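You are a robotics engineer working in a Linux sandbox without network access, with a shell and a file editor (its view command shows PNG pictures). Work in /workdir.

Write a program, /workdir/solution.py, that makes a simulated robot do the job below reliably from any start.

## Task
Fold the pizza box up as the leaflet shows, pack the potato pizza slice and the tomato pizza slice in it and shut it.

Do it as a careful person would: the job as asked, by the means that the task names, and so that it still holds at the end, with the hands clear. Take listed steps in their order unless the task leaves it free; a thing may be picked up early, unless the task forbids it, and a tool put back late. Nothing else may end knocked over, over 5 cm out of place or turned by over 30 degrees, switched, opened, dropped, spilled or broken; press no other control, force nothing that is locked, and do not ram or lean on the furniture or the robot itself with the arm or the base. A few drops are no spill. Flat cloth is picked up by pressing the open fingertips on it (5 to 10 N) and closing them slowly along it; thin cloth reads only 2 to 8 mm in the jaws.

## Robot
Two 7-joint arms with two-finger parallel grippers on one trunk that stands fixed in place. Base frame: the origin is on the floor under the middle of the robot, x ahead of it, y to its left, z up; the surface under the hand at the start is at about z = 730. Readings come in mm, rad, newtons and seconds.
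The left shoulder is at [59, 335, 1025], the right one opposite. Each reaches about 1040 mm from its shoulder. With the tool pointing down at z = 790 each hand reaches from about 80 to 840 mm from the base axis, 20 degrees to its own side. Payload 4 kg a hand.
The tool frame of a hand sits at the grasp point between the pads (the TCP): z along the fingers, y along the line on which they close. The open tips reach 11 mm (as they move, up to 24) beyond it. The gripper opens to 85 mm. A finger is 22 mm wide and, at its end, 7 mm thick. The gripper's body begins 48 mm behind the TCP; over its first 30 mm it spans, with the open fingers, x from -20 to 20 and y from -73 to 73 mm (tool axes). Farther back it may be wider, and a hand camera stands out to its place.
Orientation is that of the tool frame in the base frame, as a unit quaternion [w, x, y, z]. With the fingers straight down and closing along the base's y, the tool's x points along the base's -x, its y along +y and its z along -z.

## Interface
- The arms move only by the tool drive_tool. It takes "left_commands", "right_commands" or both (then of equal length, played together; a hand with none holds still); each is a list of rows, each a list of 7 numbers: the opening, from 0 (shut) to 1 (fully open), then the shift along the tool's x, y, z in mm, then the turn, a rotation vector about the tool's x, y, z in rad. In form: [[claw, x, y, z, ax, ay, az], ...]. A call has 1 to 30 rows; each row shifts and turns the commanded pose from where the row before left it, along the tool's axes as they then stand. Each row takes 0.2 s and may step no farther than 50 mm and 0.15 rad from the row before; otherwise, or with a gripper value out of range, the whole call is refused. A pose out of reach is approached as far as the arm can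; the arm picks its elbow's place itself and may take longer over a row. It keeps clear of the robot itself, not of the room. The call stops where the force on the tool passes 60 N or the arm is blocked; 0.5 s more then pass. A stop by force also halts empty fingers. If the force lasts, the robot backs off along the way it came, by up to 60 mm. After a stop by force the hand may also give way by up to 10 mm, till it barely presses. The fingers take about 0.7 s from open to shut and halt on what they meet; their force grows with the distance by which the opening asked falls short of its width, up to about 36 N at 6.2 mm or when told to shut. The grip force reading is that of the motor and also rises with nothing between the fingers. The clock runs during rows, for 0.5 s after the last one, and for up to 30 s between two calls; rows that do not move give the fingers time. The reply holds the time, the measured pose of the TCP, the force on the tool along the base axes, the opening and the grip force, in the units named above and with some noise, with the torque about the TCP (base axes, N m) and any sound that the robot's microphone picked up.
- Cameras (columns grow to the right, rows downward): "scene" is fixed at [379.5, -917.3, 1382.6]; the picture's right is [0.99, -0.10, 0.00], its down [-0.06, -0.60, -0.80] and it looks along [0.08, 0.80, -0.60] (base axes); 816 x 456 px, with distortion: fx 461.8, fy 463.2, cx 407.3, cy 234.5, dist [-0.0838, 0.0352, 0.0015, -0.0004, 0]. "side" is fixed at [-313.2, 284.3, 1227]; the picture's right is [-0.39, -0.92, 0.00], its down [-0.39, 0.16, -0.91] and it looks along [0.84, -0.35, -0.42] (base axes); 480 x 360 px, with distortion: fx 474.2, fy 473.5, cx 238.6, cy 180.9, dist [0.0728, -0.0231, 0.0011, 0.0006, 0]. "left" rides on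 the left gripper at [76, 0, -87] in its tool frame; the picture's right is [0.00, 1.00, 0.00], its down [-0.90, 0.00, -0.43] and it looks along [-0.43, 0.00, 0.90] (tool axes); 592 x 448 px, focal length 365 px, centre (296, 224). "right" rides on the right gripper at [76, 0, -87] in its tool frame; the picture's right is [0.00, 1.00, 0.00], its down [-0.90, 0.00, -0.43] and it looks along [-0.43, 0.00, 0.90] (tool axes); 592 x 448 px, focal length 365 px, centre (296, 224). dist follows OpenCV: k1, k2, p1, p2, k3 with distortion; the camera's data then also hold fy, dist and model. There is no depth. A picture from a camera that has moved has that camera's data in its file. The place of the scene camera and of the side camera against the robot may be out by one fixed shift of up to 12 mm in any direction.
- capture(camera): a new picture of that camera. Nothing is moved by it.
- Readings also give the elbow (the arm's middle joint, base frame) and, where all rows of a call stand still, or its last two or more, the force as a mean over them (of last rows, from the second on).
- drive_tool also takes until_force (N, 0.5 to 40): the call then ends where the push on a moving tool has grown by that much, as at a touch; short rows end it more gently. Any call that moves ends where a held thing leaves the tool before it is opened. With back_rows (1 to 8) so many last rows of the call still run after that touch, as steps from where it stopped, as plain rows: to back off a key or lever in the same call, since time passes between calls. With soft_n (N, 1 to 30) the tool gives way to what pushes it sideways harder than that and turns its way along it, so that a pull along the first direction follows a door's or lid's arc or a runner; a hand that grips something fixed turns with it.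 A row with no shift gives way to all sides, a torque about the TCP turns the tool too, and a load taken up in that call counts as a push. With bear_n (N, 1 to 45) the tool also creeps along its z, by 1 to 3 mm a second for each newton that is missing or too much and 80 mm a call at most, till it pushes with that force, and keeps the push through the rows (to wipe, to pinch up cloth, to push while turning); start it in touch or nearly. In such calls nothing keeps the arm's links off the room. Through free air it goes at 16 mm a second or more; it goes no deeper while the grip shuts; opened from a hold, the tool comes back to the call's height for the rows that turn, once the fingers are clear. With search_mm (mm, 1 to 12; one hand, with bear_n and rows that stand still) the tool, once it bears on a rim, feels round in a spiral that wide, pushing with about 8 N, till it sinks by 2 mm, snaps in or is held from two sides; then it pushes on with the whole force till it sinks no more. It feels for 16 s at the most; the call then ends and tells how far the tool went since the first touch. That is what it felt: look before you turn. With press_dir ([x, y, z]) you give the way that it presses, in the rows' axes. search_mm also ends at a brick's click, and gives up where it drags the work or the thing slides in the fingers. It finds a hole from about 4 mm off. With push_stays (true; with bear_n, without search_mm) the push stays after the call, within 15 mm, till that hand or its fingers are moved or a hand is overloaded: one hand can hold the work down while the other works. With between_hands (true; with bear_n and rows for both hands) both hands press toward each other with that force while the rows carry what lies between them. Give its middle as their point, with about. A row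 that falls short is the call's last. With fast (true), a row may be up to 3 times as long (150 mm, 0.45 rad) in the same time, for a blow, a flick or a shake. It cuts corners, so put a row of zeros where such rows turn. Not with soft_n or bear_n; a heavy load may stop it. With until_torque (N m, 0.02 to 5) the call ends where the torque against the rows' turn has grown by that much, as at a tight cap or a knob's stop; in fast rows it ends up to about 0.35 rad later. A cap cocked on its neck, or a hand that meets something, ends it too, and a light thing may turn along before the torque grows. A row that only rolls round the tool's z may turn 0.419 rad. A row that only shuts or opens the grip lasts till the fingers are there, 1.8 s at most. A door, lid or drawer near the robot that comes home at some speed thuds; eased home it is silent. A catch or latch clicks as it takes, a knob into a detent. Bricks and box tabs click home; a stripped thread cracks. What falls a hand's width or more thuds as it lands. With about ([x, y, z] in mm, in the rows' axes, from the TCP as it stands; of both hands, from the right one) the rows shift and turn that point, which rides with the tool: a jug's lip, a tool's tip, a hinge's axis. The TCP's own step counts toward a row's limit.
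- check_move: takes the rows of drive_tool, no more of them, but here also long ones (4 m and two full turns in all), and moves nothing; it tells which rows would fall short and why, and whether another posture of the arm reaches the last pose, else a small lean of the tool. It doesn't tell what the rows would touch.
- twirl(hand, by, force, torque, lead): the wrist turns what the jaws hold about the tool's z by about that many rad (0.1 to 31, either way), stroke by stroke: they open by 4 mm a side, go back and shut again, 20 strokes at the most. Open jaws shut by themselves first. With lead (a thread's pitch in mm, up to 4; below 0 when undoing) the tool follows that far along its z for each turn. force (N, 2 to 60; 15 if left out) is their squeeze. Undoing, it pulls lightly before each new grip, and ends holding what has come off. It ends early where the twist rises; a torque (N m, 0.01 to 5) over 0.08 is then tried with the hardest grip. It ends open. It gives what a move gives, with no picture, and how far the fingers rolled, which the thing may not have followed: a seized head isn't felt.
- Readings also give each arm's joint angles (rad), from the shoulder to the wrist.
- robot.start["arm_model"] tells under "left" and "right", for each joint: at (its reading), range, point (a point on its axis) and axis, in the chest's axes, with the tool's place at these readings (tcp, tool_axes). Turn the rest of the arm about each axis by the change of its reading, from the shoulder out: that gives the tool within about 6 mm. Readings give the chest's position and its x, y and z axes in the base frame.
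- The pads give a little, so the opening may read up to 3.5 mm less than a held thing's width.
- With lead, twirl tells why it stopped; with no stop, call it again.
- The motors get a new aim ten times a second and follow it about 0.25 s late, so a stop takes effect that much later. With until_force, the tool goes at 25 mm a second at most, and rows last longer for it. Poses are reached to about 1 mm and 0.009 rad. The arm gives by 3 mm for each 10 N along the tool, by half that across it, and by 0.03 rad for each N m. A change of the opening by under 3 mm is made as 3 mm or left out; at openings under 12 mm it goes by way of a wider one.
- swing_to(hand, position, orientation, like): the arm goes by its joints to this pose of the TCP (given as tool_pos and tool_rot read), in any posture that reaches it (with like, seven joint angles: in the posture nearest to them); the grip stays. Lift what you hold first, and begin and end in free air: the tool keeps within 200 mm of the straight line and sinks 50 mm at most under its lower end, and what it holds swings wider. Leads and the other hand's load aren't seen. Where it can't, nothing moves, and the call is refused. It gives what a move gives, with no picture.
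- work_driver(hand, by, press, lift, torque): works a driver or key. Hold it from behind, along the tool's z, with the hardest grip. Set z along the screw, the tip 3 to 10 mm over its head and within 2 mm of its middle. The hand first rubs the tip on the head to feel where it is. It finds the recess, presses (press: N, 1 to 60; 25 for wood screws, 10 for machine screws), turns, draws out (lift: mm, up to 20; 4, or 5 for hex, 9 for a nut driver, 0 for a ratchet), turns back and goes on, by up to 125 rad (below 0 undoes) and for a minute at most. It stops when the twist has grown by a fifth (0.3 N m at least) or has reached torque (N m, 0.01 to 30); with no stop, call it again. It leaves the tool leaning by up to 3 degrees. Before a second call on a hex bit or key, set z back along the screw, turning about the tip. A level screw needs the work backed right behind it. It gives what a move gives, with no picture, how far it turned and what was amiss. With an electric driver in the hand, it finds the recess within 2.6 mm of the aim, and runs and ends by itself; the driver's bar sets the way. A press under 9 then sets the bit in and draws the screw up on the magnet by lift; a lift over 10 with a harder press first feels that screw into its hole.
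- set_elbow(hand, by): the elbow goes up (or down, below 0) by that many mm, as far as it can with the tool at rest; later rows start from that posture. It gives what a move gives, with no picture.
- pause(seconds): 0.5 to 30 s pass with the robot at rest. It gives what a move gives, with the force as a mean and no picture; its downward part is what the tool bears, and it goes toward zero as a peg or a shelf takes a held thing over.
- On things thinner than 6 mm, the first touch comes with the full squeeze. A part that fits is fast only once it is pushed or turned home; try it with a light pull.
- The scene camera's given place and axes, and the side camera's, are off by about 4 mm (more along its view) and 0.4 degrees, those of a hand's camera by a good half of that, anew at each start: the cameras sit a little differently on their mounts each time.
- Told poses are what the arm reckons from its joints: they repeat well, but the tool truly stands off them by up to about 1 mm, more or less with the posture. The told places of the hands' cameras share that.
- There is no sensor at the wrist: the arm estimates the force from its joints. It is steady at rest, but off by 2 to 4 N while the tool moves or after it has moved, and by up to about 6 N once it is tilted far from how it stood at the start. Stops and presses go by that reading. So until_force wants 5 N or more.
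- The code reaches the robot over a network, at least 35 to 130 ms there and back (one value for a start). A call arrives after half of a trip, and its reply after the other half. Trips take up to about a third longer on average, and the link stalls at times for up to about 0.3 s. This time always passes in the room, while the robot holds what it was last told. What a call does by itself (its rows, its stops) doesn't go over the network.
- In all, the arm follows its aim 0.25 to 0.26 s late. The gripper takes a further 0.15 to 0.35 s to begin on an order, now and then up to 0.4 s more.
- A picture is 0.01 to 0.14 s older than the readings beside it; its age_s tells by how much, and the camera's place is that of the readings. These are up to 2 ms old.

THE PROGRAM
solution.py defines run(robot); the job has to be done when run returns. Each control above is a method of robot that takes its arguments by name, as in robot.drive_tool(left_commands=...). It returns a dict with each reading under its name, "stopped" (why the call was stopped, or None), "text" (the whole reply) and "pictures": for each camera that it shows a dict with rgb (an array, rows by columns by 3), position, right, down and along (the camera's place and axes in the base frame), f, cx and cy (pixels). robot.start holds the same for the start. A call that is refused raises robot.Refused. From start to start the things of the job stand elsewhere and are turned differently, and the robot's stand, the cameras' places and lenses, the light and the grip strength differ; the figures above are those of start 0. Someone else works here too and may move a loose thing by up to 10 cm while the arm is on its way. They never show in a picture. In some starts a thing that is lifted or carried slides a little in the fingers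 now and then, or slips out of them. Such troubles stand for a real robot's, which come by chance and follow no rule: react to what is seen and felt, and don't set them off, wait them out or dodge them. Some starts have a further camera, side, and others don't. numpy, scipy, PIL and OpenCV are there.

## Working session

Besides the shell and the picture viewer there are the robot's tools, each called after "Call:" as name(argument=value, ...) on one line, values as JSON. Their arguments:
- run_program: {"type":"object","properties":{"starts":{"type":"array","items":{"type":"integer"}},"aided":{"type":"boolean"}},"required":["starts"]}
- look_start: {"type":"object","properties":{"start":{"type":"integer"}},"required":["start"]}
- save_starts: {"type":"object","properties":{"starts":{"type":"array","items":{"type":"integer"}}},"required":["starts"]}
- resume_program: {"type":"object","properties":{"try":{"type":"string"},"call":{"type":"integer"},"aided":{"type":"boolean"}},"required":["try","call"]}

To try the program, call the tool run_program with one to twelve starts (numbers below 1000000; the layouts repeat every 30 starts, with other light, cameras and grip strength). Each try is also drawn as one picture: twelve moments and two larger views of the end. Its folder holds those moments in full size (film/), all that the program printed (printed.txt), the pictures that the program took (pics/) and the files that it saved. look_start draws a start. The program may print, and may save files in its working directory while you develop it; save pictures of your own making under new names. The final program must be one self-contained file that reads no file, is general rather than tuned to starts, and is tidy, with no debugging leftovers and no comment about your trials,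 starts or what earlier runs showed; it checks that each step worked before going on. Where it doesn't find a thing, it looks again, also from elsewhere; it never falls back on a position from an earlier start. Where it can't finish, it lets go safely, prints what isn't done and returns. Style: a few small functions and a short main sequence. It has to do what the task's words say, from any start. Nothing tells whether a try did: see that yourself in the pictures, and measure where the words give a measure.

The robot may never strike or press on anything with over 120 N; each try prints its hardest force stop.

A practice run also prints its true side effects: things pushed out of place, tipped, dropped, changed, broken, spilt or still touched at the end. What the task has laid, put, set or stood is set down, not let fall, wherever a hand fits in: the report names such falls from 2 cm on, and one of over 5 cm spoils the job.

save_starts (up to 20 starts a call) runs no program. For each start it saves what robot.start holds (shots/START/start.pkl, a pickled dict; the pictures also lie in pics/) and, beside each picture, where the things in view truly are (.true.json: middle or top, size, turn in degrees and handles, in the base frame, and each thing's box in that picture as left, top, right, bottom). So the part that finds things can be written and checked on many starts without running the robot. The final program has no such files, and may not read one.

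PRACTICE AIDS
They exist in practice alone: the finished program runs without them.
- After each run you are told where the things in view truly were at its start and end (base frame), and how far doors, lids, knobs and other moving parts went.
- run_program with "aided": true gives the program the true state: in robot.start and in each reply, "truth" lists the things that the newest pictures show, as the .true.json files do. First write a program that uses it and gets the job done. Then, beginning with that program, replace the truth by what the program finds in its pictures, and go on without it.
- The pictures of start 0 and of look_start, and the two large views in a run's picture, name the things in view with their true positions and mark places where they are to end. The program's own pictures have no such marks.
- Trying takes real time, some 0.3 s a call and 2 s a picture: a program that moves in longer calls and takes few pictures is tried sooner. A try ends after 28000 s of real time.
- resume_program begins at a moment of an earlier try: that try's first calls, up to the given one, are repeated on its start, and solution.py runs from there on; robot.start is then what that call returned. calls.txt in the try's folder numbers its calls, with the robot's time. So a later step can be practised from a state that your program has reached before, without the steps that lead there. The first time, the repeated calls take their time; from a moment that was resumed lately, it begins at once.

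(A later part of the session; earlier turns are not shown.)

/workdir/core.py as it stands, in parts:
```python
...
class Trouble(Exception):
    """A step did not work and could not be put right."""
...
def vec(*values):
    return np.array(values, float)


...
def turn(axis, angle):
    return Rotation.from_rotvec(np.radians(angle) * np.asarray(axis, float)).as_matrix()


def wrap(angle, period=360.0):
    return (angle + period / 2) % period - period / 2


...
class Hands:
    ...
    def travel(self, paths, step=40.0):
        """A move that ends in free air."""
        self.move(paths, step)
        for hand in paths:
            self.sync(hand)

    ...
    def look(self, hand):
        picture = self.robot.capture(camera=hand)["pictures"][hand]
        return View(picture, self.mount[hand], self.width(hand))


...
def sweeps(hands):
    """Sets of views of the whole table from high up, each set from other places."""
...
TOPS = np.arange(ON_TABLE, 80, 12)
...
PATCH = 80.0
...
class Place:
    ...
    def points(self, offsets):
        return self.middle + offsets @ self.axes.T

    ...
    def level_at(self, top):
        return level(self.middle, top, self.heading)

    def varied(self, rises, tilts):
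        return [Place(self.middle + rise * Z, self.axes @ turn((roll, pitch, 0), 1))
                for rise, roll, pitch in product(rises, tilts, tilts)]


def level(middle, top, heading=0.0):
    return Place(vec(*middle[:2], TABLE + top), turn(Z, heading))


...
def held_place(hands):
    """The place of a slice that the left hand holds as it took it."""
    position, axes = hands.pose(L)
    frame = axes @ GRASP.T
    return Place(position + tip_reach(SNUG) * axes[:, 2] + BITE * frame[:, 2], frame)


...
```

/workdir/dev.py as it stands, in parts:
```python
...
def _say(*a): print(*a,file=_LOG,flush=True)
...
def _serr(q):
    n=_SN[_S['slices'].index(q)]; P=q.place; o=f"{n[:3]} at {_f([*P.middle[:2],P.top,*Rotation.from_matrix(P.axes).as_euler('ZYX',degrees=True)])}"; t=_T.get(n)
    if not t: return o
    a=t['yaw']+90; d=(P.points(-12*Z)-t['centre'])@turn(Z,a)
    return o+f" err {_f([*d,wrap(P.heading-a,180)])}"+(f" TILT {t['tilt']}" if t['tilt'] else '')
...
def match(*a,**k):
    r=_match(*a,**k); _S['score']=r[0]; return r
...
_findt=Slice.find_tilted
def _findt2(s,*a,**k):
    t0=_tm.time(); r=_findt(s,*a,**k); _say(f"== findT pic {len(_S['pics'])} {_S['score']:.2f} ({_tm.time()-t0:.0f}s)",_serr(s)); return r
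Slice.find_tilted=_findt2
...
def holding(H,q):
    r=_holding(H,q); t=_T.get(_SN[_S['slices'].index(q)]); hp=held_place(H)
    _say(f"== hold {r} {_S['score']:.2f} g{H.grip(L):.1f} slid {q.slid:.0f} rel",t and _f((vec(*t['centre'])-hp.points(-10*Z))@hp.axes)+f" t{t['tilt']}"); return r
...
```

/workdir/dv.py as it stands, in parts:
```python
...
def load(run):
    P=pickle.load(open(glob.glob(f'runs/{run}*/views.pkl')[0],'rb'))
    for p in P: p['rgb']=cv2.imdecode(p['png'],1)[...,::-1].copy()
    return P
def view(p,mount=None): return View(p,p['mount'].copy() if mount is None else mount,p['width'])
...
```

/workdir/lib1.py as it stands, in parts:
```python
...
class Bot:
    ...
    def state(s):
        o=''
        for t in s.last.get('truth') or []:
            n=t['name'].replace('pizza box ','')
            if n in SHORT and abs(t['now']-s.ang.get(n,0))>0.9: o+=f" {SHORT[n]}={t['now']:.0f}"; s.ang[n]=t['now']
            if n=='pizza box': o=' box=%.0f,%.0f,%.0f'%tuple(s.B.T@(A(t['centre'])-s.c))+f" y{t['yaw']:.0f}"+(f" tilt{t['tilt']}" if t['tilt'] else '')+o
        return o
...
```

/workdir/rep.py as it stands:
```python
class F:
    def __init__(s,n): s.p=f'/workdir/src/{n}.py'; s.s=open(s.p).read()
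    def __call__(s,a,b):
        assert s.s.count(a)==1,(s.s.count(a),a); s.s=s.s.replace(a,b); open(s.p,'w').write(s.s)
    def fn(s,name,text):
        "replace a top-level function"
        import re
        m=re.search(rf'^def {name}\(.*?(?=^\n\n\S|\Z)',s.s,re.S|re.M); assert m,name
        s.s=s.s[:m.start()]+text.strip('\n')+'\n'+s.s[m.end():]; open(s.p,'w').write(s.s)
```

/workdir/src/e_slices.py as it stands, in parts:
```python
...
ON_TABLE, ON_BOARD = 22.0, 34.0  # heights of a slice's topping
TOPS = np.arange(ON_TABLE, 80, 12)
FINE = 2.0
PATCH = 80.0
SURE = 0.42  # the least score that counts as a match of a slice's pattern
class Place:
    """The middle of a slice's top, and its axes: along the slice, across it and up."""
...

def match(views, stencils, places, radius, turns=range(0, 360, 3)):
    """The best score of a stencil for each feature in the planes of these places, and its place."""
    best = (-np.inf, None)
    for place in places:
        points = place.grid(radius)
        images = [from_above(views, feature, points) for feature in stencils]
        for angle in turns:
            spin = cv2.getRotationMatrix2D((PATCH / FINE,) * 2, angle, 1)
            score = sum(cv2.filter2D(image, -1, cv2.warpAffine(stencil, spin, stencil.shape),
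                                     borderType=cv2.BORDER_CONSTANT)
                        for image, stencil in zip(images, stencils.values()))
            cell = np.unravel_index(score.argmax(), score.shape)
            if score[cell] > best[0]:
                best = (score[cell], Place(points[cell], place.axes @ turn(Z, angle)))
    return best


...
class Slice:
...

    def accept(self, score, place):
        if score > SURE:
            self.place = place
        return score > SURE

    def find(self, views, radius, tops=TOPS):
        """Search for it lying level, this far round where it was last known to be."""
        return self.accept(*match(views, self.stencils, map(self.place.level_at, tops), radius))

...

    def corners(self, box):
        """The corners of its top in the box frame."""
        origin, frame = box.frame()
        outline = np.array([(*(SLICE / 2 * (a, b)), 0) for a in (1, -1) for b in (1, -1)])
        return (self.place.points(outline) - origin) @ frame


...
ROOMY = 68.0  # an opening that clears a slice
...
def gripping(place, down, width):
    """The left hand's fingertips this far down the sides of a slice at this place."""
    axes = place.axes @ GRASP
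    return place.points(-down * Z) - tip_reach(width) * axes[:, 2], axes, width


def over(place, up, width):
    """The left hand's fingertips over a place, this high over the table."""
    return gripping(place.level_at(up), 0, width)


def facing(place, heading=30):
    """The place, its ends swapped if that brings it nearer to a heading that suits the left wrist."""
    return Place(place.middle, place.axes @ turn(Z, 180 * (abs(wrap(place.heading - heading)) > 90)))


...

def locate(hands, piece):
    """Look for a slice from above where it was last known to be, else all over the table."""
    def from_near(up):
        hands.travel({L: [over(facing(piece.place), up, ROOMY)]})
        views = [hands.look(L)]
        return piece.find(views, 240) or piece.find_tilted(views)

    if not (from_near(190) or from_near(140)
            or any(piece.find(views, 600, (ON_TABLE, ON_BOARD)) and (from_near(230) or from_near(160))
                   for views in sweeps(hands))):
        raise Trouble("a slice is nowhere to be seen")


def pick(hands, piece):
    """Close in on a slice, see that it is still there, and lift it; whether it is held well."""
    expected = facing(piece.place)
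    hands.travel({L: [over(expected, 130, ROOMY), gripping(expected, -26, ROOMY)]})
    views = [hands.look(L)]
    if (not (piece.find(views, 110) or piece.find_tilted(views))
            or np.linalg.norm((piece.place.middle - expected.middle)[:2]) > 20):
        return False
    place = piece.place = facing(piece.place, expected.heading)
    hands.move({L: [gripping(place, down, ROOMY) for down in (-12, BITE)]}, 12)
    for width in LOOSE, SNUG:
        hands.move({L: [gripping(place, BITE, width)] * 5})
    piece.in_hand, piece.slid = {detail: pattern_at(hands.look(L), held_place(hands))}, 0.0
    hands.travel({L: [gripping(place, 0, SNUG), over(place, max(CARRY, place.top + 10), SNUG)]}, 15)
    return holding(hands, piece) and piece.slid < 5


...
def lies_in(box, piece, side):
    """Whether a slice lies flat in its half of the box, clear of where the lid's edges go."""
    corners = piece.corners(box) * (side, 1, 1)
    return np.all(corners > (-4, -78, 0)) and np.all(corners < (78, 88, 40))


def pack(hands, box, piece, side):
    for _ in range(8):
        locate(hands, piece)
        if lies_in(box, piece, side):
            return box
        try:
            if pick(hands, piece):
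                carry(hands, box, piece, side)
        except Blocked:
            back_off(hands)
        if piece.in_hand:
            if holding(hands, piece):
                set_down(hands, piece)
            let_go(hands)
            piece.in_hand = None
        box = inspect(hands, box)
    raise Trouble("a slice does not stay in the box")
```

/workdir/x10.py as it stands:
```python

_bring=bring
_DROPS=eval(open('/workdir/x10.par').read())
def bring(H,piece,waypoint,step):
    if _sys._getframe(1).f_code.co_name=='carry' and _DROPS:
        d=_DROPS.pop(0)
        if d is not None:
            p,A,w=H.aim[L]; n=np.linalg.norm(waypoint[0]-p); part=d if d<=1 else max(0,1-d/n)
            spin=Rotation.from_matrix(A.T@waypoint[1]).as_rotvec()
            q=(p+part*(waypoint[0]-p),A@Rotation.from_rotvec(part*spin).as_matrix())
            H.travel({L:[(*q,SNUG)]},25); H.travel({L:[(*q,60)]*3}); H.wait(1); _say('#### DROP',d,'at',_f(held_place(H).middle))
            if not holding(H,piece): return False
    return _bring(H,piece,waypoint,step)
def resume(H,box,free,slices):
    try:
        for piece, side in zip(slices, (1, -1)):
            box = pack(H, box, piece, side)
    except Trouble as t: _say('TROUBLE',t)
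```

View /workdir/runs/084_start126/film.png

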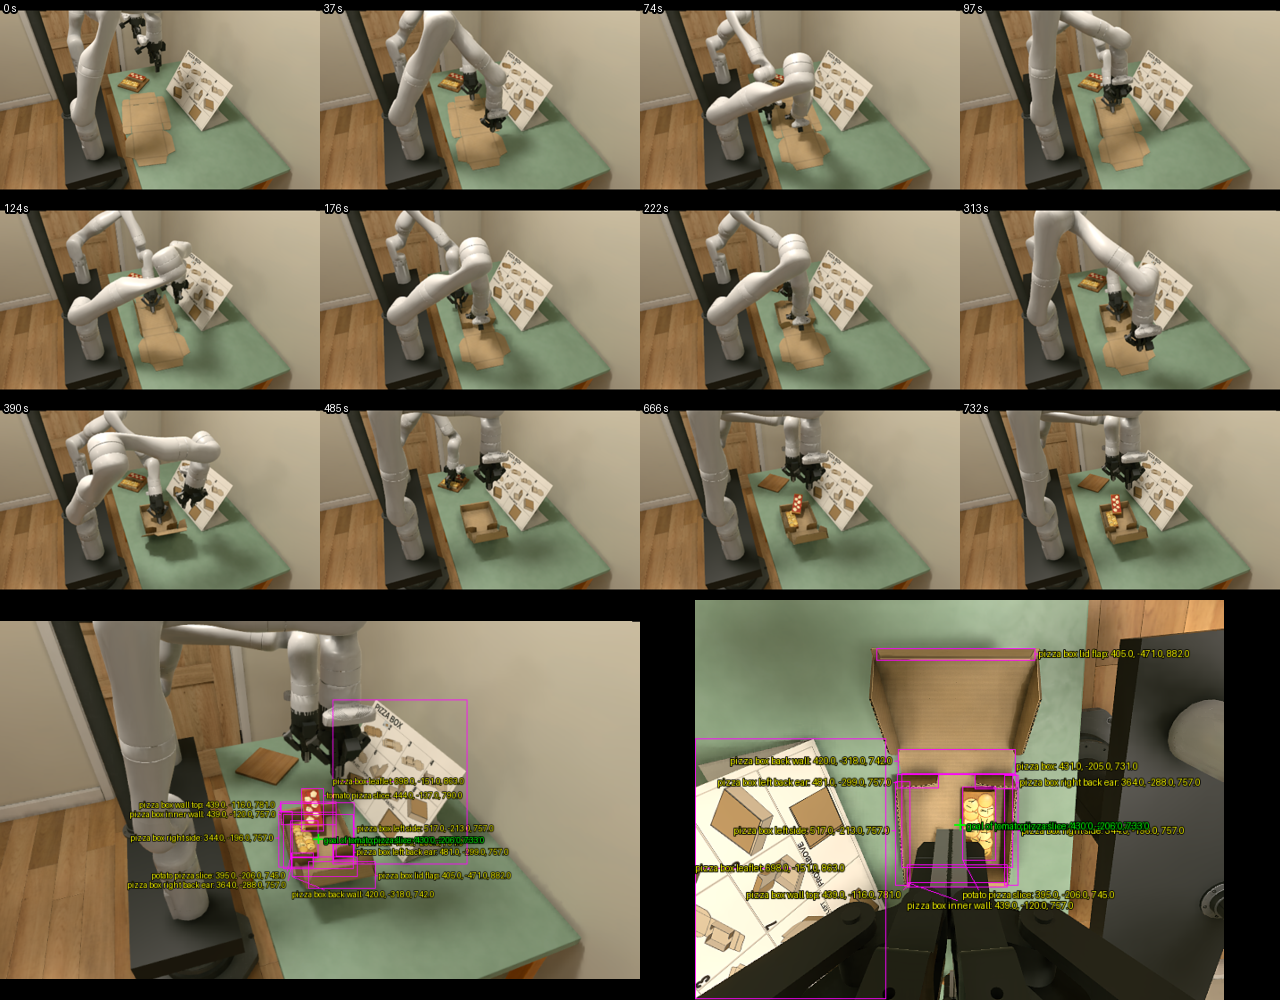

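```bash
cd /workdir && cat > t31.py <<'E'
from dv import *
import time
from scipy.optimize import minimize
P=load('084')
d=[v for v in pickle.load(open('runs/082_start126/state.pkl','rb')).values()][-1]
ST=[{detail:v['st'][0],partial(sauce,least=1.75):v['st'][1]} for v in d['slices']]
N=('potato pizza slice','tomato pizza slice')
def show(tag,s,p,t):
    e=(p.points(-12*Z)-t['centre'])@turn(Z,t['yaw']+90)
    print(f"   {tag} {s:.2f} top {p.top:.0f} err {e} yaw {wrap(p.heading-t['yaw']-90,180):.0f} tilt {np.degrees(np.arccos(min(1,p.axes[2,2]))):.0f}/{t['tilt']}",Rotation.from_matrix(p.axes).as_euler('ZYX',degrees=True))
for pics,k in (([9],0),([17],0),([26],0),([35],1),([43],1),([47],1),([51],1),([55],1),([59],1),([43,42],1),([47,46],1)):
    views=[view(P[i-1]) for i in pics]; t=P[pics[0]-1]['truth'][N[k]]; print(pics,t['centre'])
    c=level(np.array(t['centre'])+(12,15,0),0,t['yaw']+90+9)
    s,p=match(views,ST[k],map(c.level_at,TOPS),110,[a+b for a in range(-30,31,3) for b in (0,180)]); show('flat',s,p,t)
    s,p=match(views,ST[k],p.level_at(0).varied(np.arange(22,95,12),range(-30,31,15)) if 0 else level(c.middle,0,p.heading).varied(np.arange(22,95,12),range(-30,31,15)),100,range(-9,10,3)); show('tilt',s,p,t)
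    for _ in range(3): s,p=match(views,ST[k],p.varied((-4,0,4),(-5,0,5)),PATCH,(-2,0,2))
    show('fine',s,p,t)
E
python3 t31.py; python3 dv.py 084 3 8 42 43 46 47 41
```

```text
[9] [358.0, 77.0, 751.0]
   flat 0.65 top 22 err [  1.2   1.  -11. ] yaw 0 tilt 0/10 [-21.   0.   0.]
   tilt 0.74 top 29 err [ 0.2 -4.  -3.2] yaw 0 tilt 15/10 [-21.   0.  15.]
   fine 0.85 top 34 err [-2.9 -4.   1. ] yaw -1 tilt 16/10 [-22.3  -4.8  15.1]
[17] [374.0, -65.0, 742.0]
   flat 0.79 top 22 err [-2.4 -2.5 -2. ] yaw 0 tilt 0/0 [30.  0.  0.]
   tilt 0.89 top 22 err [-1.9 -3.  -2. ] yaw 0 tilt 0/0 [30.  0.  0.]
   fine 0.89 top 22 err [-1.9 -3.  -2. ] yaw 0 tilt 0/0 [30.  0.  0.]
[26] [396.0, -208.0, 745.0]
   flat 0.75 top 22 err [-1.6 -3.3 -5. ] yaw 0 tilt 0/0 [85.  0.  0.]
   tilt 0.86 top 26 err [-2. -6. -1.] yaw 0 tilt 15/0 [85.  0. 15.]
   fine 0.96 top 26 err [-2.  -2.9 -1.4] yaw 0 tilt 0/0 [85.  0.  0.]
[35] [427.0, 157.0, 754.0]
   flat 1.02 top 34 err [-0.1 -2.1 -2. ] yaw 0 tilt 0/0 [152.   0.   0.]
   tilt 1.05 top 34 err [-1.6 -2.9 -2. ] yaw 0 tilt 0/0 [152.   0.   0.]
   fine 1.07 top 30 err [ 0.4 -2.9 -6. ] yaw 0 tilt 0/0 [152.   0.   0.]
[43] [452.0, -137.0, 790.0]
   flat 0.67 top 22 err [ 25.1  -2.4 -50. ] yaw -3 tilt 0/21 [-117.    0.    0.]
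   tilt 0.89 top 51 err [  8.9  -4.6 -20.4] yaw -5 tilt 21/21 [-119.    14.8  -15.3]
   fine 0.96 top 51 err [  9.   -3.6 -20.6] yaw -3 tilt 18/21 [-117.    15.2   -9.8]
[47] [452.0, -137.0, 790.0]
   flat 0.67 top 22 err [ 13.2  -4.3 -50. ] yaw 0 tilt 0/21 [-114.    0.    0.]
   tilt 0.76 top 53 err [  3.7  -4.9 -18.3] yaw -2 tilt 21/21 [-116.    14.8  -15.3]
   fine 0.79 top 53 err [  3.6  -3.9 -18.5] yaw -2 tilt 18/21 [-116.    14.8  -10.3]
[51] [452.0, -136.0, 790.0]
   flat 0.68 top 22 err [ 25.5  -4.  -50. ] yaw 0 tilt 0/21 [-113.    0.    0.]
   tilt 0.88 top 50 err [  9.3  -2.8 -21.9] yaw 0 tilt 15/21 [-113.   15.    0.]
   fine 0.92 top 50 err [  9.3  -3.9 -21.8] yaw 0 tilt 16/21 [-113.   15.   -5.]
[55] [449.0, -137.0, 790.0]
   flat 0.72 top 22 err [ 14.   -4.6 -50. ] yaw 0 tilt 0/20 [-109.    0.    0.]
   tilt 0.81 top 53 err [  4.2  -5.2 -17.8] yaw -2 tilt 21/20 [-111.    14.8  -15.3]
   fine 0.84 top 53 err [  4.2  -3.2 -18.2] yaw -2 tilt 16/20 [-111.    14.8   -5.3]
[59] [446.0, -136.0, 790.0]
   flat 0.62 top 22 err [ 11.5  -7.4 -50. ] yaw 0 tilt 0/20 [-103.    0.    0.]
   tilt 0.69 top 51 err [  4.7  -3.7 -20.3] yaw 0 tilt 15/20 [-103.   15.    0.]
   fine 0.71 top 43 err [  5.7  -4.7 -28.5] yaw 0 tilt 11/20 [-102.8   10.    -5. ]
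[43, 42] [452.0, -137.0, 790.0]
   flat 0.68 top 22 err [ 25.1  -2.4 -50. ] yaw -3 tilt 0/21 [-117.    0.    0.]
   tilt 0.89 top 51 err [  8.9  -4.6 -20.4] yaw -5 tilt 21/21 [-119.    14.8  -15.3]
   fine 0.96 top 51 err [  9.   -3.6 -20.6] yaw -3 tilt 18/21 [-117.    15.2   -9.8]
[47, 46] [452.0, -137.0, 790.0]
   flat 0.67 top 22 err [ 13.2  -4.3 -50. ] yaw 0 tilt 0/21 [-114.    0.    0.]
   tilt 0.76 top 53 err [  3.7  -4.9 -18.3] yaw -2 tilt 21/21 [-116.    14.8  -15.3]
   fine 0.79 top 53 err [  3.6  -3.9 -18.5] yaw -2 tilt 18/21 [-116.    14.8  -10.3]
```

View /workdir/v/m.png

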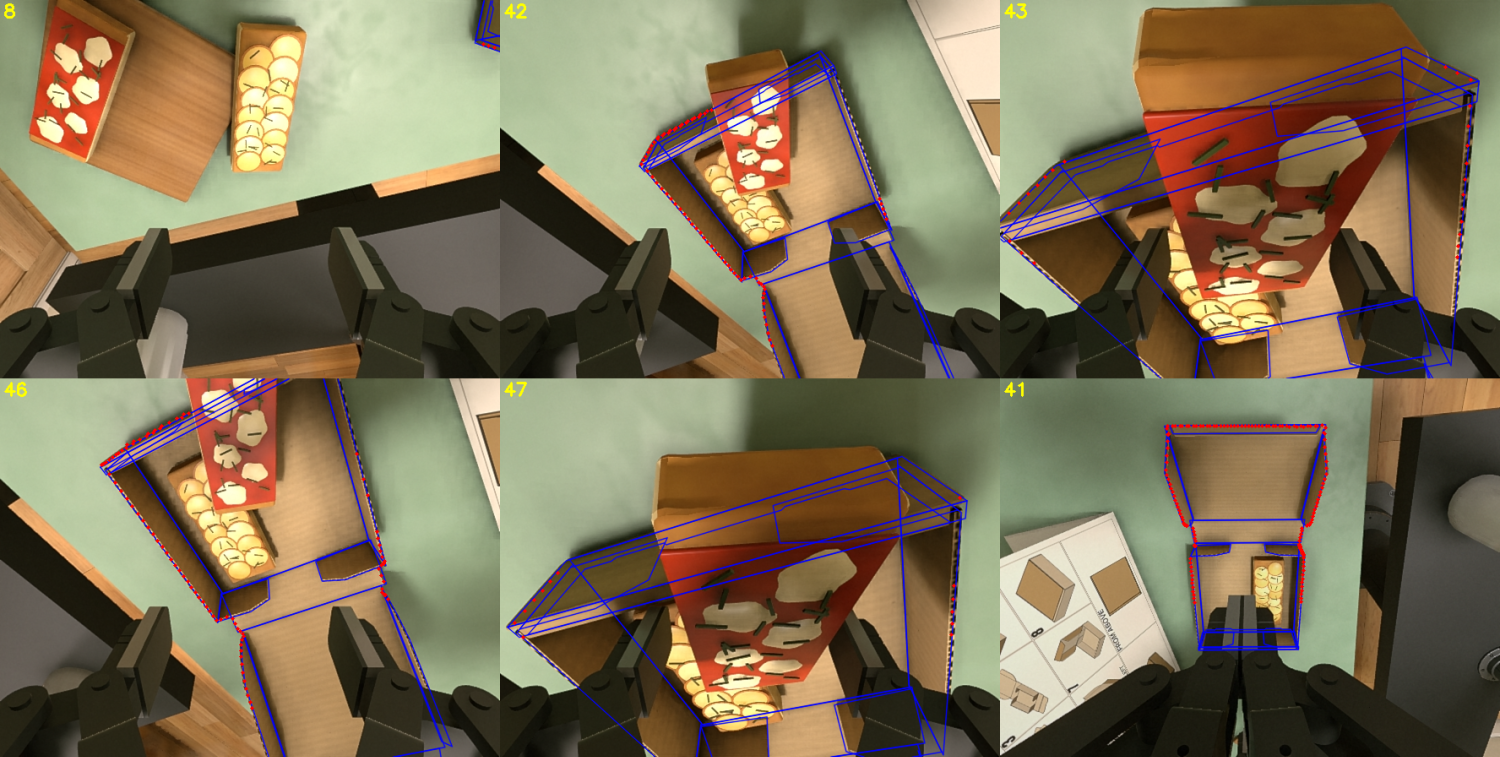

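```bash
cd /workdir && python3 - <<'E'
from rep import F
p='src/e_slices.py'; s=open(p).read()
i=s.index('    def accept('); j=s.index('    def corners(')
s=s[:i]+'''    def find(self, views, places, radius, turns=ALL_ROUND):
        score, place = match(views, self.stencils, places, radius, turns)
        if score > SURE:
            self.place = place
        return score > SURE

    def find_level(self, views, radius, tops=TOPS):
        return self.find(views, map(self.place.level_at, tops), radius)

    def find_close_to(self, views, place):
        """Climb from a place to the height and tilt that match best."""
        for _ in range(3):
            place = match(views, self.stencils, place.varied((-4, 0, 4), (-5, 0, 5)), PATCH, (-2, 0, 2))[1]
        return self.find(views, [place], PATCH, [0])

    def find_tilted(self, views):
        """Search for it propped on something, close to where it was last known to be."""
        places = self.place.level_at(0).varied(TOPS, range(-30, 31, 15))
        turns = [angle + flip for angle in range(-30, 31, 3) for flip in (0, 180)]
        return self.find_close_to(views, match(views, self.stencils, places, 110, turns)[1])

'''+s[j:]
i=s.index('def locate('); j=s.index('    place = piece.place = facing(')
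s=s[:i]+'''def locate(hands, piece):
    """Look for a slice where it was last known to be, else all over the table; two views of it."""
    def from_near(up):
        place, views = facing(piece.place), []
        for aside in 40, -40:
            hands.travel({L: [over(Place(place.points(vec(20, aside, 0)), place.axes), up, ROOMY)]})
            views.append(hands.look(L))
        return views if piece.find_level(views, 240) or piece.find_tilted(views) else None

    views = from_near(190) or from_near(260)
    for wide_views in () if views else sweeps(hands):
        views = piece.find_level(wide_views, 600, (ON_TABLE, ON_BOARD)) and from_near(210)
        if views:
            break
    if not views:
        raise Trouble("a slice is nowhere to be seen")
    return views


def pick(hands, piece):
    """Close in on a slice, see that it is still there, and lift it; whether it is held well."""
    expected = facing(piece.place)
    hands.travel({L: [over(expected, 130, ROOMY), gripping(expected, -26, ROOMY)]})
    views = [hands.look(L)]
    if (not (piece.find(views, [piece.place], 110) or piece.find_close_to(views, piece.place))
            or np.linalg.norm(piece.place.middle - expected.middle) > 20):
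        return False
'''+s[j:]
open(p,'w').write(s)
f=F('e_slices')
f("radius, turns=range(0, 360, 3)):","radius, turns=ALL_ROUND):")
f("TOPS = np.arange(ON_TABLE, 80, 12)\n","TOPS = np.arange(ON_TABLE, 90, 12)\nALL_ROUND = range(0, 360, 3)\n")
f('''    for _ in range(8):
        locate(hands, piece)
        if lies_in(box, piece, side):
            return box
''','''    for attempt in range(8):
        views = locate(hands, piece)
        if lies_in(box, piece, side):
            return box
        if attempt:
            piece.find_tilted(views)
''')
s=open('dev.py').read()
s=s.replace('''    t0=_tm.time(); r=_findt(s,*a,**k); _say(f"== findT pic {len(_S['pics'])} {_S['score']:.2f} ({_tm.time()-t0:.0f}s)",_serr(s)); return r''','''    t0=_tm.time(); r=_findt(s,*a,**k); _say(f"   (tilted, {_tm.time()-t0:.0f}s)"); return r''')
open('dev.py','w').write(s)
E
echo "[0.22,75,None,90,60]" > x10.par; ./build x10.py
```

```text
1385 core.py
```

Call:
resume_program(try="082_start126", call=208, aided=true)

```text
start 126: the program ran to its end; ended at 606 s after 77 calls; force stops 0; side effects: potato pizza slice was let fall 4 cm into its place; picture: runs/085_start126/film.png
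truly, at the start (base frame, mm): pizza box middle [377.0, -134.0, 731.0], turned 169.0 degrees; potato pizza slice middle [356.0, 158.0, 754.0], turned 47.0 degrees; pizza box inside top [377.0, -135.0, 733.0], turned 169.0 degrees; tomato pizza slice middle [420.0, 221.0, 754.0], turned 42.0 degrees; pizza box left side middle [487.0, -154.0, 731.0], turned to 0.0 degrees (shut 90.0, open 0.0); small serving board middle [388.0, 190.0, 736.0], turned 45.0 degrees; pizza box left front ear middle [508.0, -39.0, 731.0], turned to -0.0 degrees (shut 90.0, open 0.0); pizza box front wall middle [399.0, -19.0, 731.0], turned to -0.0 degrees (shut 90.0, open 0.0); pizza box leaflet middle [698.0, -151.0, 863.0], turned -83.0 degrees; pizza box wall top middle [404.0, 9.0, 731.0], turned to -0.0 degrees (shut 90.0, open 0.0); pizza box left back ear middle [465.0, -268.0, 731.0], turned to 0.0 degrees (shut 90.0, open 0.0); pizza box back wall middle [355.0, -248.0, 731.0], turned to -0.0 degrees (shut 90.0, open 0.0); pizza box inner wall middle [409.0, 37.0, 731.0], turned to 0.0 degrees (shut 90.0, open 0.0); pizza box right side middle [267.0, -113.0, 731.0], turned to 0.0 degrees (shut 90.0, open 0.0); pizza box right front ear middle [289.0, 3.0, 731.0], turned to -0.0 degrees (shut 90.0, open 0.0); pizza box right back ear middle [246.0, -227.0, 731.0], turned to 0.0 degrees (shut 90.0, open 0.0)
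truly, at the end (base frame, mm): pizza box middle [434.0, -208.0, 731.0], turned 174.0 degrees; potato pizza slice middle [401.0, -204.0, 745.0], turned 174.0 degrees; pizza box inside top [434.0, -209.0, 733.0], turned 174.0 degrees; tomato pizza slice middle [469.0, -216.0, 745.0], turned 174.0 degrees; pizza box left side middle [520.0, -216.0, 757.0], turned to 89.4 degrees (shut 90.0, open 0.0); pizza box wall top middle [443.0, -120.0, 781.0], turned to 91.9 degrees (shut 90.0, open 0.0); pizza box left front ear middle [500.0, -125.0, 757.0], turned to 89.6 degrees (shut 90.0, open 0.0); pizza box inner wall middle [442.0, -123.0, 757.0], turned to 87.3 degrees (shut 90.0, open 0.0); pizza box front wall middle [443.0, -116.0, 757.0], turned to 89.4 degrees (shut 90.0, open 0.0); pizza box left back ear middle [483.0, -302.0, 757.0], turned to 87.8 degrees (shut 90.0, open 0.0); pizza box leaflet middle [698.0, -151.0, 863.0], turned -83.0 degrees; pizza box left lid wing middle [497.0, -407.0, 827.0], turned to 87.1 degrees (shut 90.0, open 0.0); pizza box right side middle [348.0, -199.0, 757.0], turned to 89.4 degrees (shut 90.0, open 0.0); pizza box lid flap middle [407.0, -471.0, 886.0], turned to 58.9 degrees (shut 90.0, open 0.0); pizza box back wall middle [422.0, -321.0, 743.0], turned to 25.9 degrees (shut 90.0, open 0.0); pizza box right back ear middle [366.0, -290.0, 757.0], turned to 87.9 degrees (shut 90.0, open 0.0)
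truly, parts that move: pizza box left side turns from 90 (shut) to 0 (open) degrees: 0 at the start, 0 to 89.4 on the way, 89.4 at the end; pizza box left front ear turns from 90 (shut) to 0 (open) degrees: -0 at the start, -0 to 89.6 on the way, 89.6 at the end; pizza box front wall turns from 90 (shut) to 0 (open) degrees: -0 at the start, -0 to 89.4 on the way, 89.4 at the end; pizza box wall top turns from 90 (shut) to 0 (open) degrees: -0 at the start, -0 to 91.9 on the way, 91.9 at the end; pizza box left back ear turns from 90 (shut) to 0 (open) degrees: 0 at the start, 0 to 87.8 on the way, 87.8 at the end; pizza box back wall turns from 90 (shut) to 0 (open) degrees: -0 at the start, -0 to 25.9 on the way, 25.9 at the end; pizza box inner wall turns from 90 (shut) to 0 (open) degrees: 0 at the start, 0 to 87.3 on the way, 87.3 at the end; pizza box right side turns from 90 (shut) to 0 (open) degrees: 0 at the start, 0 to 89.4 on the way, 89.4 at the end
```

```bash
cd /workdir && ./sl 085
```

```text
# runs/085_start126/log.txt
resumed /workdir/runs/082_start126/state.pkl
== find pic 2 call 4 0.90 pot at 360,158,34,-42,0,0 err -3,-3,-2,1
[481] pick:3 L(109,-358,60) w68.4 
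== find pic 3 call 6 0.74 pot at 360,158,34,-42,0,0 err -3,-3,-2,1
[484] pick:9 L(109,-356,15) w68.4 
[485] pick:11 L(109,-356,15) w57.6 g0.1 
[487] pick:11 L(109,-356,15) w48.1 g2.1 
[488] pick:13 L(109,-356,70) w48.1 g1.2 
== hold True 0.85 g1.2 slid 0 rel -4,-0,1 t0
[490] bring:7 L(94,-276,70) w48.1 g1.4 
[491] bring:7 L(94,-278,72) w59.9 g0.1 
#### DROP 0.22 at 368,78,819
== hold False 0.18 g0.0 slid 0 rel -5,-19,-60 t16
== hold False 0.18 g0.0 slid 0 rel -5,-19,-60 t16
[496] let_go:2 L(94,-278,130) w56.9 g0.1 
== inspect call 21 pic 9 real 65 at 434,-208,174 mis 0.003 err 1,-0,-0
== find pic 11 call 25 0.61 pot at 357,60,22,-14,0,0 err 1,1,-9,2 TILT 16
== find pic 11 call 25 0.78 pot at 359,59,30,-14,0,20 err -1,-3,-0,2 TILT 16
   (tilted, 24s)
[536] pick:3 L(102,-250,55) w68.0 
== find pic 12 call 27 0.66 pot at 359,59,30,-14,0,20 err -1,-3,-0,2 TILT 16
[538] pick:9 L(101,-261,14) e(1,3,2) F(-1,4,6) w68.8 
[540] pick:11 L(101,-262,13) e(0,2,1) F(-1,4,7) w58.0 g1.3 
   ! stopped in row 5 (left hand): the held thing left the tool
[543] pick:11 L(100,-264,12) w48.1 g1.7 
[545] pick:13 L(101,-257,71) w48.1 g1.1 
== hold True 0.51 g1.1 slid 2 rel -1,0,-3 t1
[548] bring:7 L(54,-71,69) w48.1 g1.6 
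[549] bring:7 L(55,-71,73) w59.9 g0.1 
#### DROP 75 at 386,-132,820
== hold True 0.67 g0.2 slid 16 rel -2,-1,-15 t1
   ! stopped in row 4 (left hand): the held thing left the tool
[553] bring:9 L(35,4,70) w47.2 g0.0 
== hold False 0.18 g0.0 slid 16 rel 4,-1,-64 t0
== hold False 0.18 g0.0 slid 16 rel 4,-1,-64 t0
[556] let_go:2 L(35,4,130) w57.2 g0.1 
== inspect call 45 pic 19 real 191 at 434,-207,174 mis 0.003 err 1,1,-0
== find pic 21 call 49 0.77 pot at 397,-204,22,84,0,0 err -0,-3,-5,0
== find pic 23 call 53 1.09 tom at 422,222,34,132,0,0 err -1,-2,-2,0
[580] pick:3 L(56,-426,59) w68.0 
== find pic 24 call 55 1.08 tom at 422,222,34,132,0,0 err -1,-2,-2,0
[583] pick:9 L(55,-425,15) w68.0 
[584] pick:11 L(55,-425,15) w56.9 g0.0 
   ! stopped in row 5 (left hand): the held thing left the tool
[587] pick:11 L(55,-427,15) w47.5 g1.7 
[589] pick:13 L(55,-426,70) w47.5 g1.1 
== hold True 0.90 g1.1 slid 0 rel -2,-0,-0 t0
[593] bring:9 L(-34,3,69) w47.5 g1.4 
== hold True 0.83 g1.4 slid 0 rel -2,-0,-0 t0
[595] bring:9 L(-35,3,69) w47.5 g1.4 
[597] bring:9 L(-35,3,33) w47.5 g1.2 
== hold True 0.70 g1.2 slid 2 rel -1,0,0 t0
[598] bring:9 L(-35,3,10) w47.5 g2.0 
[602] let_go:2 L(-34,3,130) w57.6 g0.2 
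== inspect call 73 pic 31 real 299 at 434,-208,174 mis 0.003 err 0,0,-0
== find pic 33 call 77 0.97 tom at 466,-216,22,-96,0,0 err 0,-3,-5,0
```

```bash
cd /workdir && python3 - <<'E'
s=open('x10.py').read()
s=s.replace("if not holding(H,piece): return False","piece.place=held_place(H); H.travel({L:[over(piece.place,130,60)]}); return False")
open('x10.py','w').write(s)
E
echo "[100,60,None,90,60]" > x10.par; ./build x10.py
```

```text
1385 core.py
```

Call:
resume_program(try="082_start126", call=208, aided=true)

```text
start 126: the program ran to its end; ended at 758 s after 139 calls; force stops 0; side effects: none; picture: runs/086_start126/film.png
truly, at the start (base frame, mm): pizza box middle [377.0, -134.0, 731.0], turned 169.0 degrees; potato pizza slice middle [356.0, 158.0, 754.0], turned 47.0 degrees; pizza box inside top [377.0, -135.0, 733.0], turned 169.0 degrees; tomato pizza slice middle [420.0, 221.0, 754.0], turned 42.0 degrees; pizza box left side middle [487.0, -154.0, 731.0], turned to 0.0 degrees (shut 90.0, open 0.0); small serving board middle [388.0, 190.0, 736.0], turned 45.0 degrees; pizza box left front ear middle [508.0, -39.0, 731.0], turned to -0.0 degrees (shut 90.0, open 0.0); pizza box front wall middle [399.0, -19.0, 731.0], turned to -0.0 degrees (shut 90.0, open 0.0); pizza box leaflet middle [698.0, -151.0, 863.0], turned -83.0 degrees; pizza box wall top middle [404.0, 9.0, 731.0], turned to -0.0 degrees (shut 90.0, open 0.0); pizza box left back ear middle [465.0, -268.0, 731.0], turned to 0.0 degrees (shut 90.0, open 0.0); pizza box back wall middle [355.0, -248.0, 731.0], turned to -0.0 degrees (shut 90.0, open 0.0); pizza box inner wall middle [409.0, 37.0, 731.0], turned to 0.0 degrees (shut 90.0, open 0.0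); pizza box right side middle [267.0, -113.0, 731.0], turned to 0.0 degrees (shut 90.0, open 0.0); pizza box right front ear middle [289.0, 3.0, 731.0], turned to -0.0 degrees (shut 90.0, open 0.0); pizza box right back ear middle [246.0, -227.0, 731.0], turned to 0.0 degrees (shut 90.0, open 0.0)
truly, at the end (base frame, mm): pizza box middle [434.0, -207.0, 731.0], turned 175.0 degrees; potato pizza slice middle [399.0, -208.0, 745.0], turned 174.0 degrees; pizza box inside top [433.0, -209.0, 733.0], turned 175.0 degrees; tomato pizza slice middle [469.0, -216.0, 745.0], turned 175.0 degrees; pizza box left side middle [520.0, -216.0, 757.0], turned to 89.4 degrees (shut 90.0, open 0.0); pizza box wall top middle [442.0, -119.0, 781.0], turned to 91.8 degrees (shut 90.0, open 0.0); pizza box left front ear middle [499.0, -125.0, 757.0], turned to 89.6 degrees (shut 90.0, open 0.0); pizza box inner wall middle [442.0, -123.0, 757.0], turned to 87.4 degrees (shut 90.0, open 0.0); pizza box front wall middle [442.0, -116.0, 757.0], turned to 89.4 degrees (shut 90.0, open 0.0); pizza box left back ear middle [484.0, -302.0, 757.0], turned to 87.8 degrees (shut 90.0, open 0.0); pizza box leaflet middle [698.0, -151.0, 863.0], turned -83.0 degrees; pizza box left lid wing middle [498.0, -407.0, 826.0], turned to 87.1 degrees (shut 90.0, open 0.0); pizza box right side middle [347.0, -199.0, 757.0], turned to 89.4 degrees (shut 90.0, open 0.0); pizza box lid flap middle [408.0, -471.0, 885.0], turned to 58.9 degrees (shut 90.0, open 0.0); pizza box back wall middle [423.0, -321.0, 742.0], turned to 25.9 degrees (shut 90.0, open 0.0); pizza box right back ear middle [367.0, -291.0, 757.0], turned to 87.9 degrees (shut 90.0, open 0.0)
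truly, parts that move: pizza box left side turns from 90 (shut) to 0 (open) degrees: 0 at the start, 0 to 89.4 on the way, 89.4 at the end; pizza box left front ear turns from 90 (shut) to 0 (open) degrees: -0 at the start, -0 to 89.6 on the way, 89.6 at the end; pizza box front wall turns from 90 (shut) to 0 (open) degrees: -0 at the start, -0 to 89.4 on the way, 89.4 at the end; pizza box wall top turns from 90 (shut) to 0 (open) degrees: -0 at the start, -0 to 91.9 on the way, 91.8 at the end; pizza box left back ear turns from 90 (shut) to 0 (open) degrees: 0 at the start, 0 to 87.8 on the way, 87.8 at the end; pizza box back wall turns from 90 (shut) to 0 (open) degrees: -0 at the start, -0 to 25.9 on the way, 25.9 at the end; pizza box inner wall turns from 90 (shut) to 0 (open) degrees: 0 at the start, 0 to 87.4 on the way, 87.4 at the end; pizza box right side turns from 90 (shut) to 0 (open) degrees: 0 at the start, 0 to 89.4 on the way, 89.4 at the end
```

```bash
cd /workdir && ./sl 086 | grep -v -E 'pick:3|let_go|bring:'
```

```text
# runs/086_start126/log.txt
resumed /workdir/runs/082_start126/state.pkl
== find pic 2 call 4 0.89 pot at 360,158,34,-42,0,0 err -3,-3,-2,1
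== find pic 3 call 6 0.73 pot at 360,158,34,-42,0,0 err -3,-3,-2,1
[486] pick:9 L(110,-356,15) w68.4 
[488] pick:11 L(110,-356,15) w57.6 g0.2 
[489] pick:11 L(110,-356,15) w48.1 g1.2 
[491] pick:13 L(110,-356,71) w48.1 g1.8 
== hold True 0.77 g1.8 slid 0 rel -3,-1,-0 t0
#### DROP 100 at 386,-107,820
== hold False 0.20 g0.1 slid 0 rel 40,41,-124 t0
== inspect call 21 pic 8 real 76 at 433,-207,174 mis 0.003 err 0,1,-0
== find pic 10 call 25 0.62 pot at 382,-48,22,28,0,0 err -2,-2,-2,2
== find pic 10 call 25 0.71 pot at 382,-48,22,28,0,-5 err -2,-1,-2,2
   (tilted, 29s)
== find pic 11 call 27 0.74 pot at 382,-48,22,28,0,-5 err -2,-1,-2,2
[540] pick:9 L(66,-153,6) e(-0,-1,2) F(1,-1,8) w68.4 
[542] pick:11 L(66,-154,5) e(0,-2,2) F(2,-1,6) w58.3 g2.0 
[543] pick:11 L(65,-153,5) w48.4 g3.5 
   ! stopped in row 3 (left hand): the held thing left the tool
[546] pick:13 L(67,-154,70) w47.5 g1.7 
== hold True 0.57 g1.7 slid 4 rel -3,0,-5 t1
#### DROP 60 at 392,-147,819
== hold False 0.19 g0.0 slid 4 rel -3,0,-73 t1
== inspect call 43 pic 16 real 202 at 433,-208,174 mis 0.034 err 0,0,-0
== find pic 18 call 47 0.80 pot at 388,-150,70,63,0,0 err 1,-2,-6,-0 TILT 1
== find pic 18 call 47 0.83 pot at 389,-148,74,63,0,5 err -1,-3,-2,-0 TILT 1
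   (tilted, 22s)
== find pic 19 call 49 0.72 pot at 389,-148,74,63,0,5 err -1,-3,-2,-0 TILT 1
[590] pick:9 L(52,-55,55) w67.7 
[592] pick:11 L(52,-55,55) w56.9 g0.1 
[594] pick:11 L(52,-55,55) w48.4 g1.8 
[595] pick:13 L(50,-55,84) w48.4 g1.5 
== hold True 0.76 g1.5 slid 4 rel -2,-0,-2 t2
== hold True 0.70 g1.1 slid 4 rel -2,-0,-2 t2
== hold True 0.57 g1.4 slid 4 rel -2,-0,-2 t2
== inspect call 66 pic 26 real 308 at 434,-208,174 mis 0.003 err 1,0,-0
== find pic 28 call 70 0.84 pot at 396,-207,22,84,0,0 err -2,-3,-5,0
== find pic 30 call 74 1.11 tom at 422,222,34,132,0,0 err -1,-2,-2,0
== find pic 31 call 76 1.09 tom at 422,222,34,132,0,0 err -1,-2,-2,0
[633] pick:9 L(53,-426,15) w68.0 
[635] pick:11 L(53,-426,15) w57.2 g0.2 
[636] pick:11 L(53,-427,15) w47.5 g1.9 
[638] pick:13 L(52,-426,70) w47.5 g1.1 
== hold True 0.89 g1.1 slid 0 rel -1,-0,-0 t0
#### DROP 90 at 458,-124,820
== hold False 0.25 g0.1 slid 0 rel -11,-3,-74 t23
== inspect call 91 pic 36 real 392 at 433,-208,174 mis 0.027 err 0,0,-0
== find pic 38 call 95 0.37 tom at 458,-124,146,57,0,0 err -11,-1,72,-7 TILT 23
== find pic 38 call 95 0.98 tom at 453,-137,70,-120,21,-9 err -1,-1,-3,-4 TILT 23
   (tilted, 23s)
== find pic 38 call 95 1.01 tom at 453,-137,71,-120,20,-10 err -1,-2,-2,-4 TILT 23
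   (tilted, 20s)
== find pic 39 call 97 1.00 tom at 453,-137,71,-120,20,-10 err -1,-2,-2,-4 TILT 23
[687] pick:9 L(-11,-79,54) w68.4 | 0,0,-0 e--=90
[689] pick:11 L(-11,-80,53) w57.2 g0.1 
[690] pick:11 L(-11,-79,54) w48.1 g1.4 
[692] pick:13 L(-11,-73,81) w47.5 g1.5 
== hold True 0.78 g1.5 slid 0 rel 1,0,-0 t1
#### DROP 60 at 455,-156,828
== hold False 0.20 g0.0 slid 0 rel -5,-5,-81 t16
== inspect call 112 pic 44 real 507 at 433,-208,175 mis 0.010 err 0,-1,0
== find pic 46 call 116 0.55 tom at 449,-177,34,-114,0,0 err 17,-2,-33,-0 TILT 16
== find pic 46 call 116 1.01 tom at 456,-163,66,-114,15,-5 err -1,-3,-0,-0 TILT 16
   (tilted, 22s)
== find pic 47 call 118 0.95 tom at 456,-163,66,-114,15,-5 err -1,-3,-0,-0 TILT 16
[738] pick:9 L(-18,-52,47) w68.8 
[740] pick:11 L(-18,-53,47) w57.6 g0.0 
[741] pick:11 L(-18,-53,48) w48.4 g1.9 
[743] pick:13 L(-18,-48,76) w48.1 g1.0 
== hold True 0.75 g1.0 slid 0 rel -2,0,-1 t0
== hold True 0.72 g1.0 slid 0 rel -4,1,-1 t0
== hold True 0.72 g0.9 slid 0 rel -2,0,-2 t0
== inspect call 135 pic 54 real 637 at 434,-208,174 mis 0.003 err 0,-1,1
== find pic 56 call 139 1.04 tom at 467,-218,22,-95,0,0 err 2,-1,-5,-0
```

```bash
cd /workdir && python3 - <<'E'
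s=open('x10.py').read()
s=s.replace("_DROPS=eval(open('/workdir/x10.par').read())","_DROPS=[]")
s+='''
_pack=pack
def pack(H,box,piece,side):
    g=np.random.default_rng(int(abs(piece.place.middle[0]*7+piece.place.middle[1]*13))+side+5)
    _DROPS[:]=[round(g.uniform(0.08,0.4),2),round(g.uniform(35,135))] if side>0 else [round(g.uniform(0.08,0.4),2) if g.random()<.5 else round(g.uniform(100,150)),round(g.uniform(30,100))]
    return _pack(H,box,piece,side)
'''
open('x11.py','w').write(s)
E
./build x11.py
```

```text
1385 core.py
```

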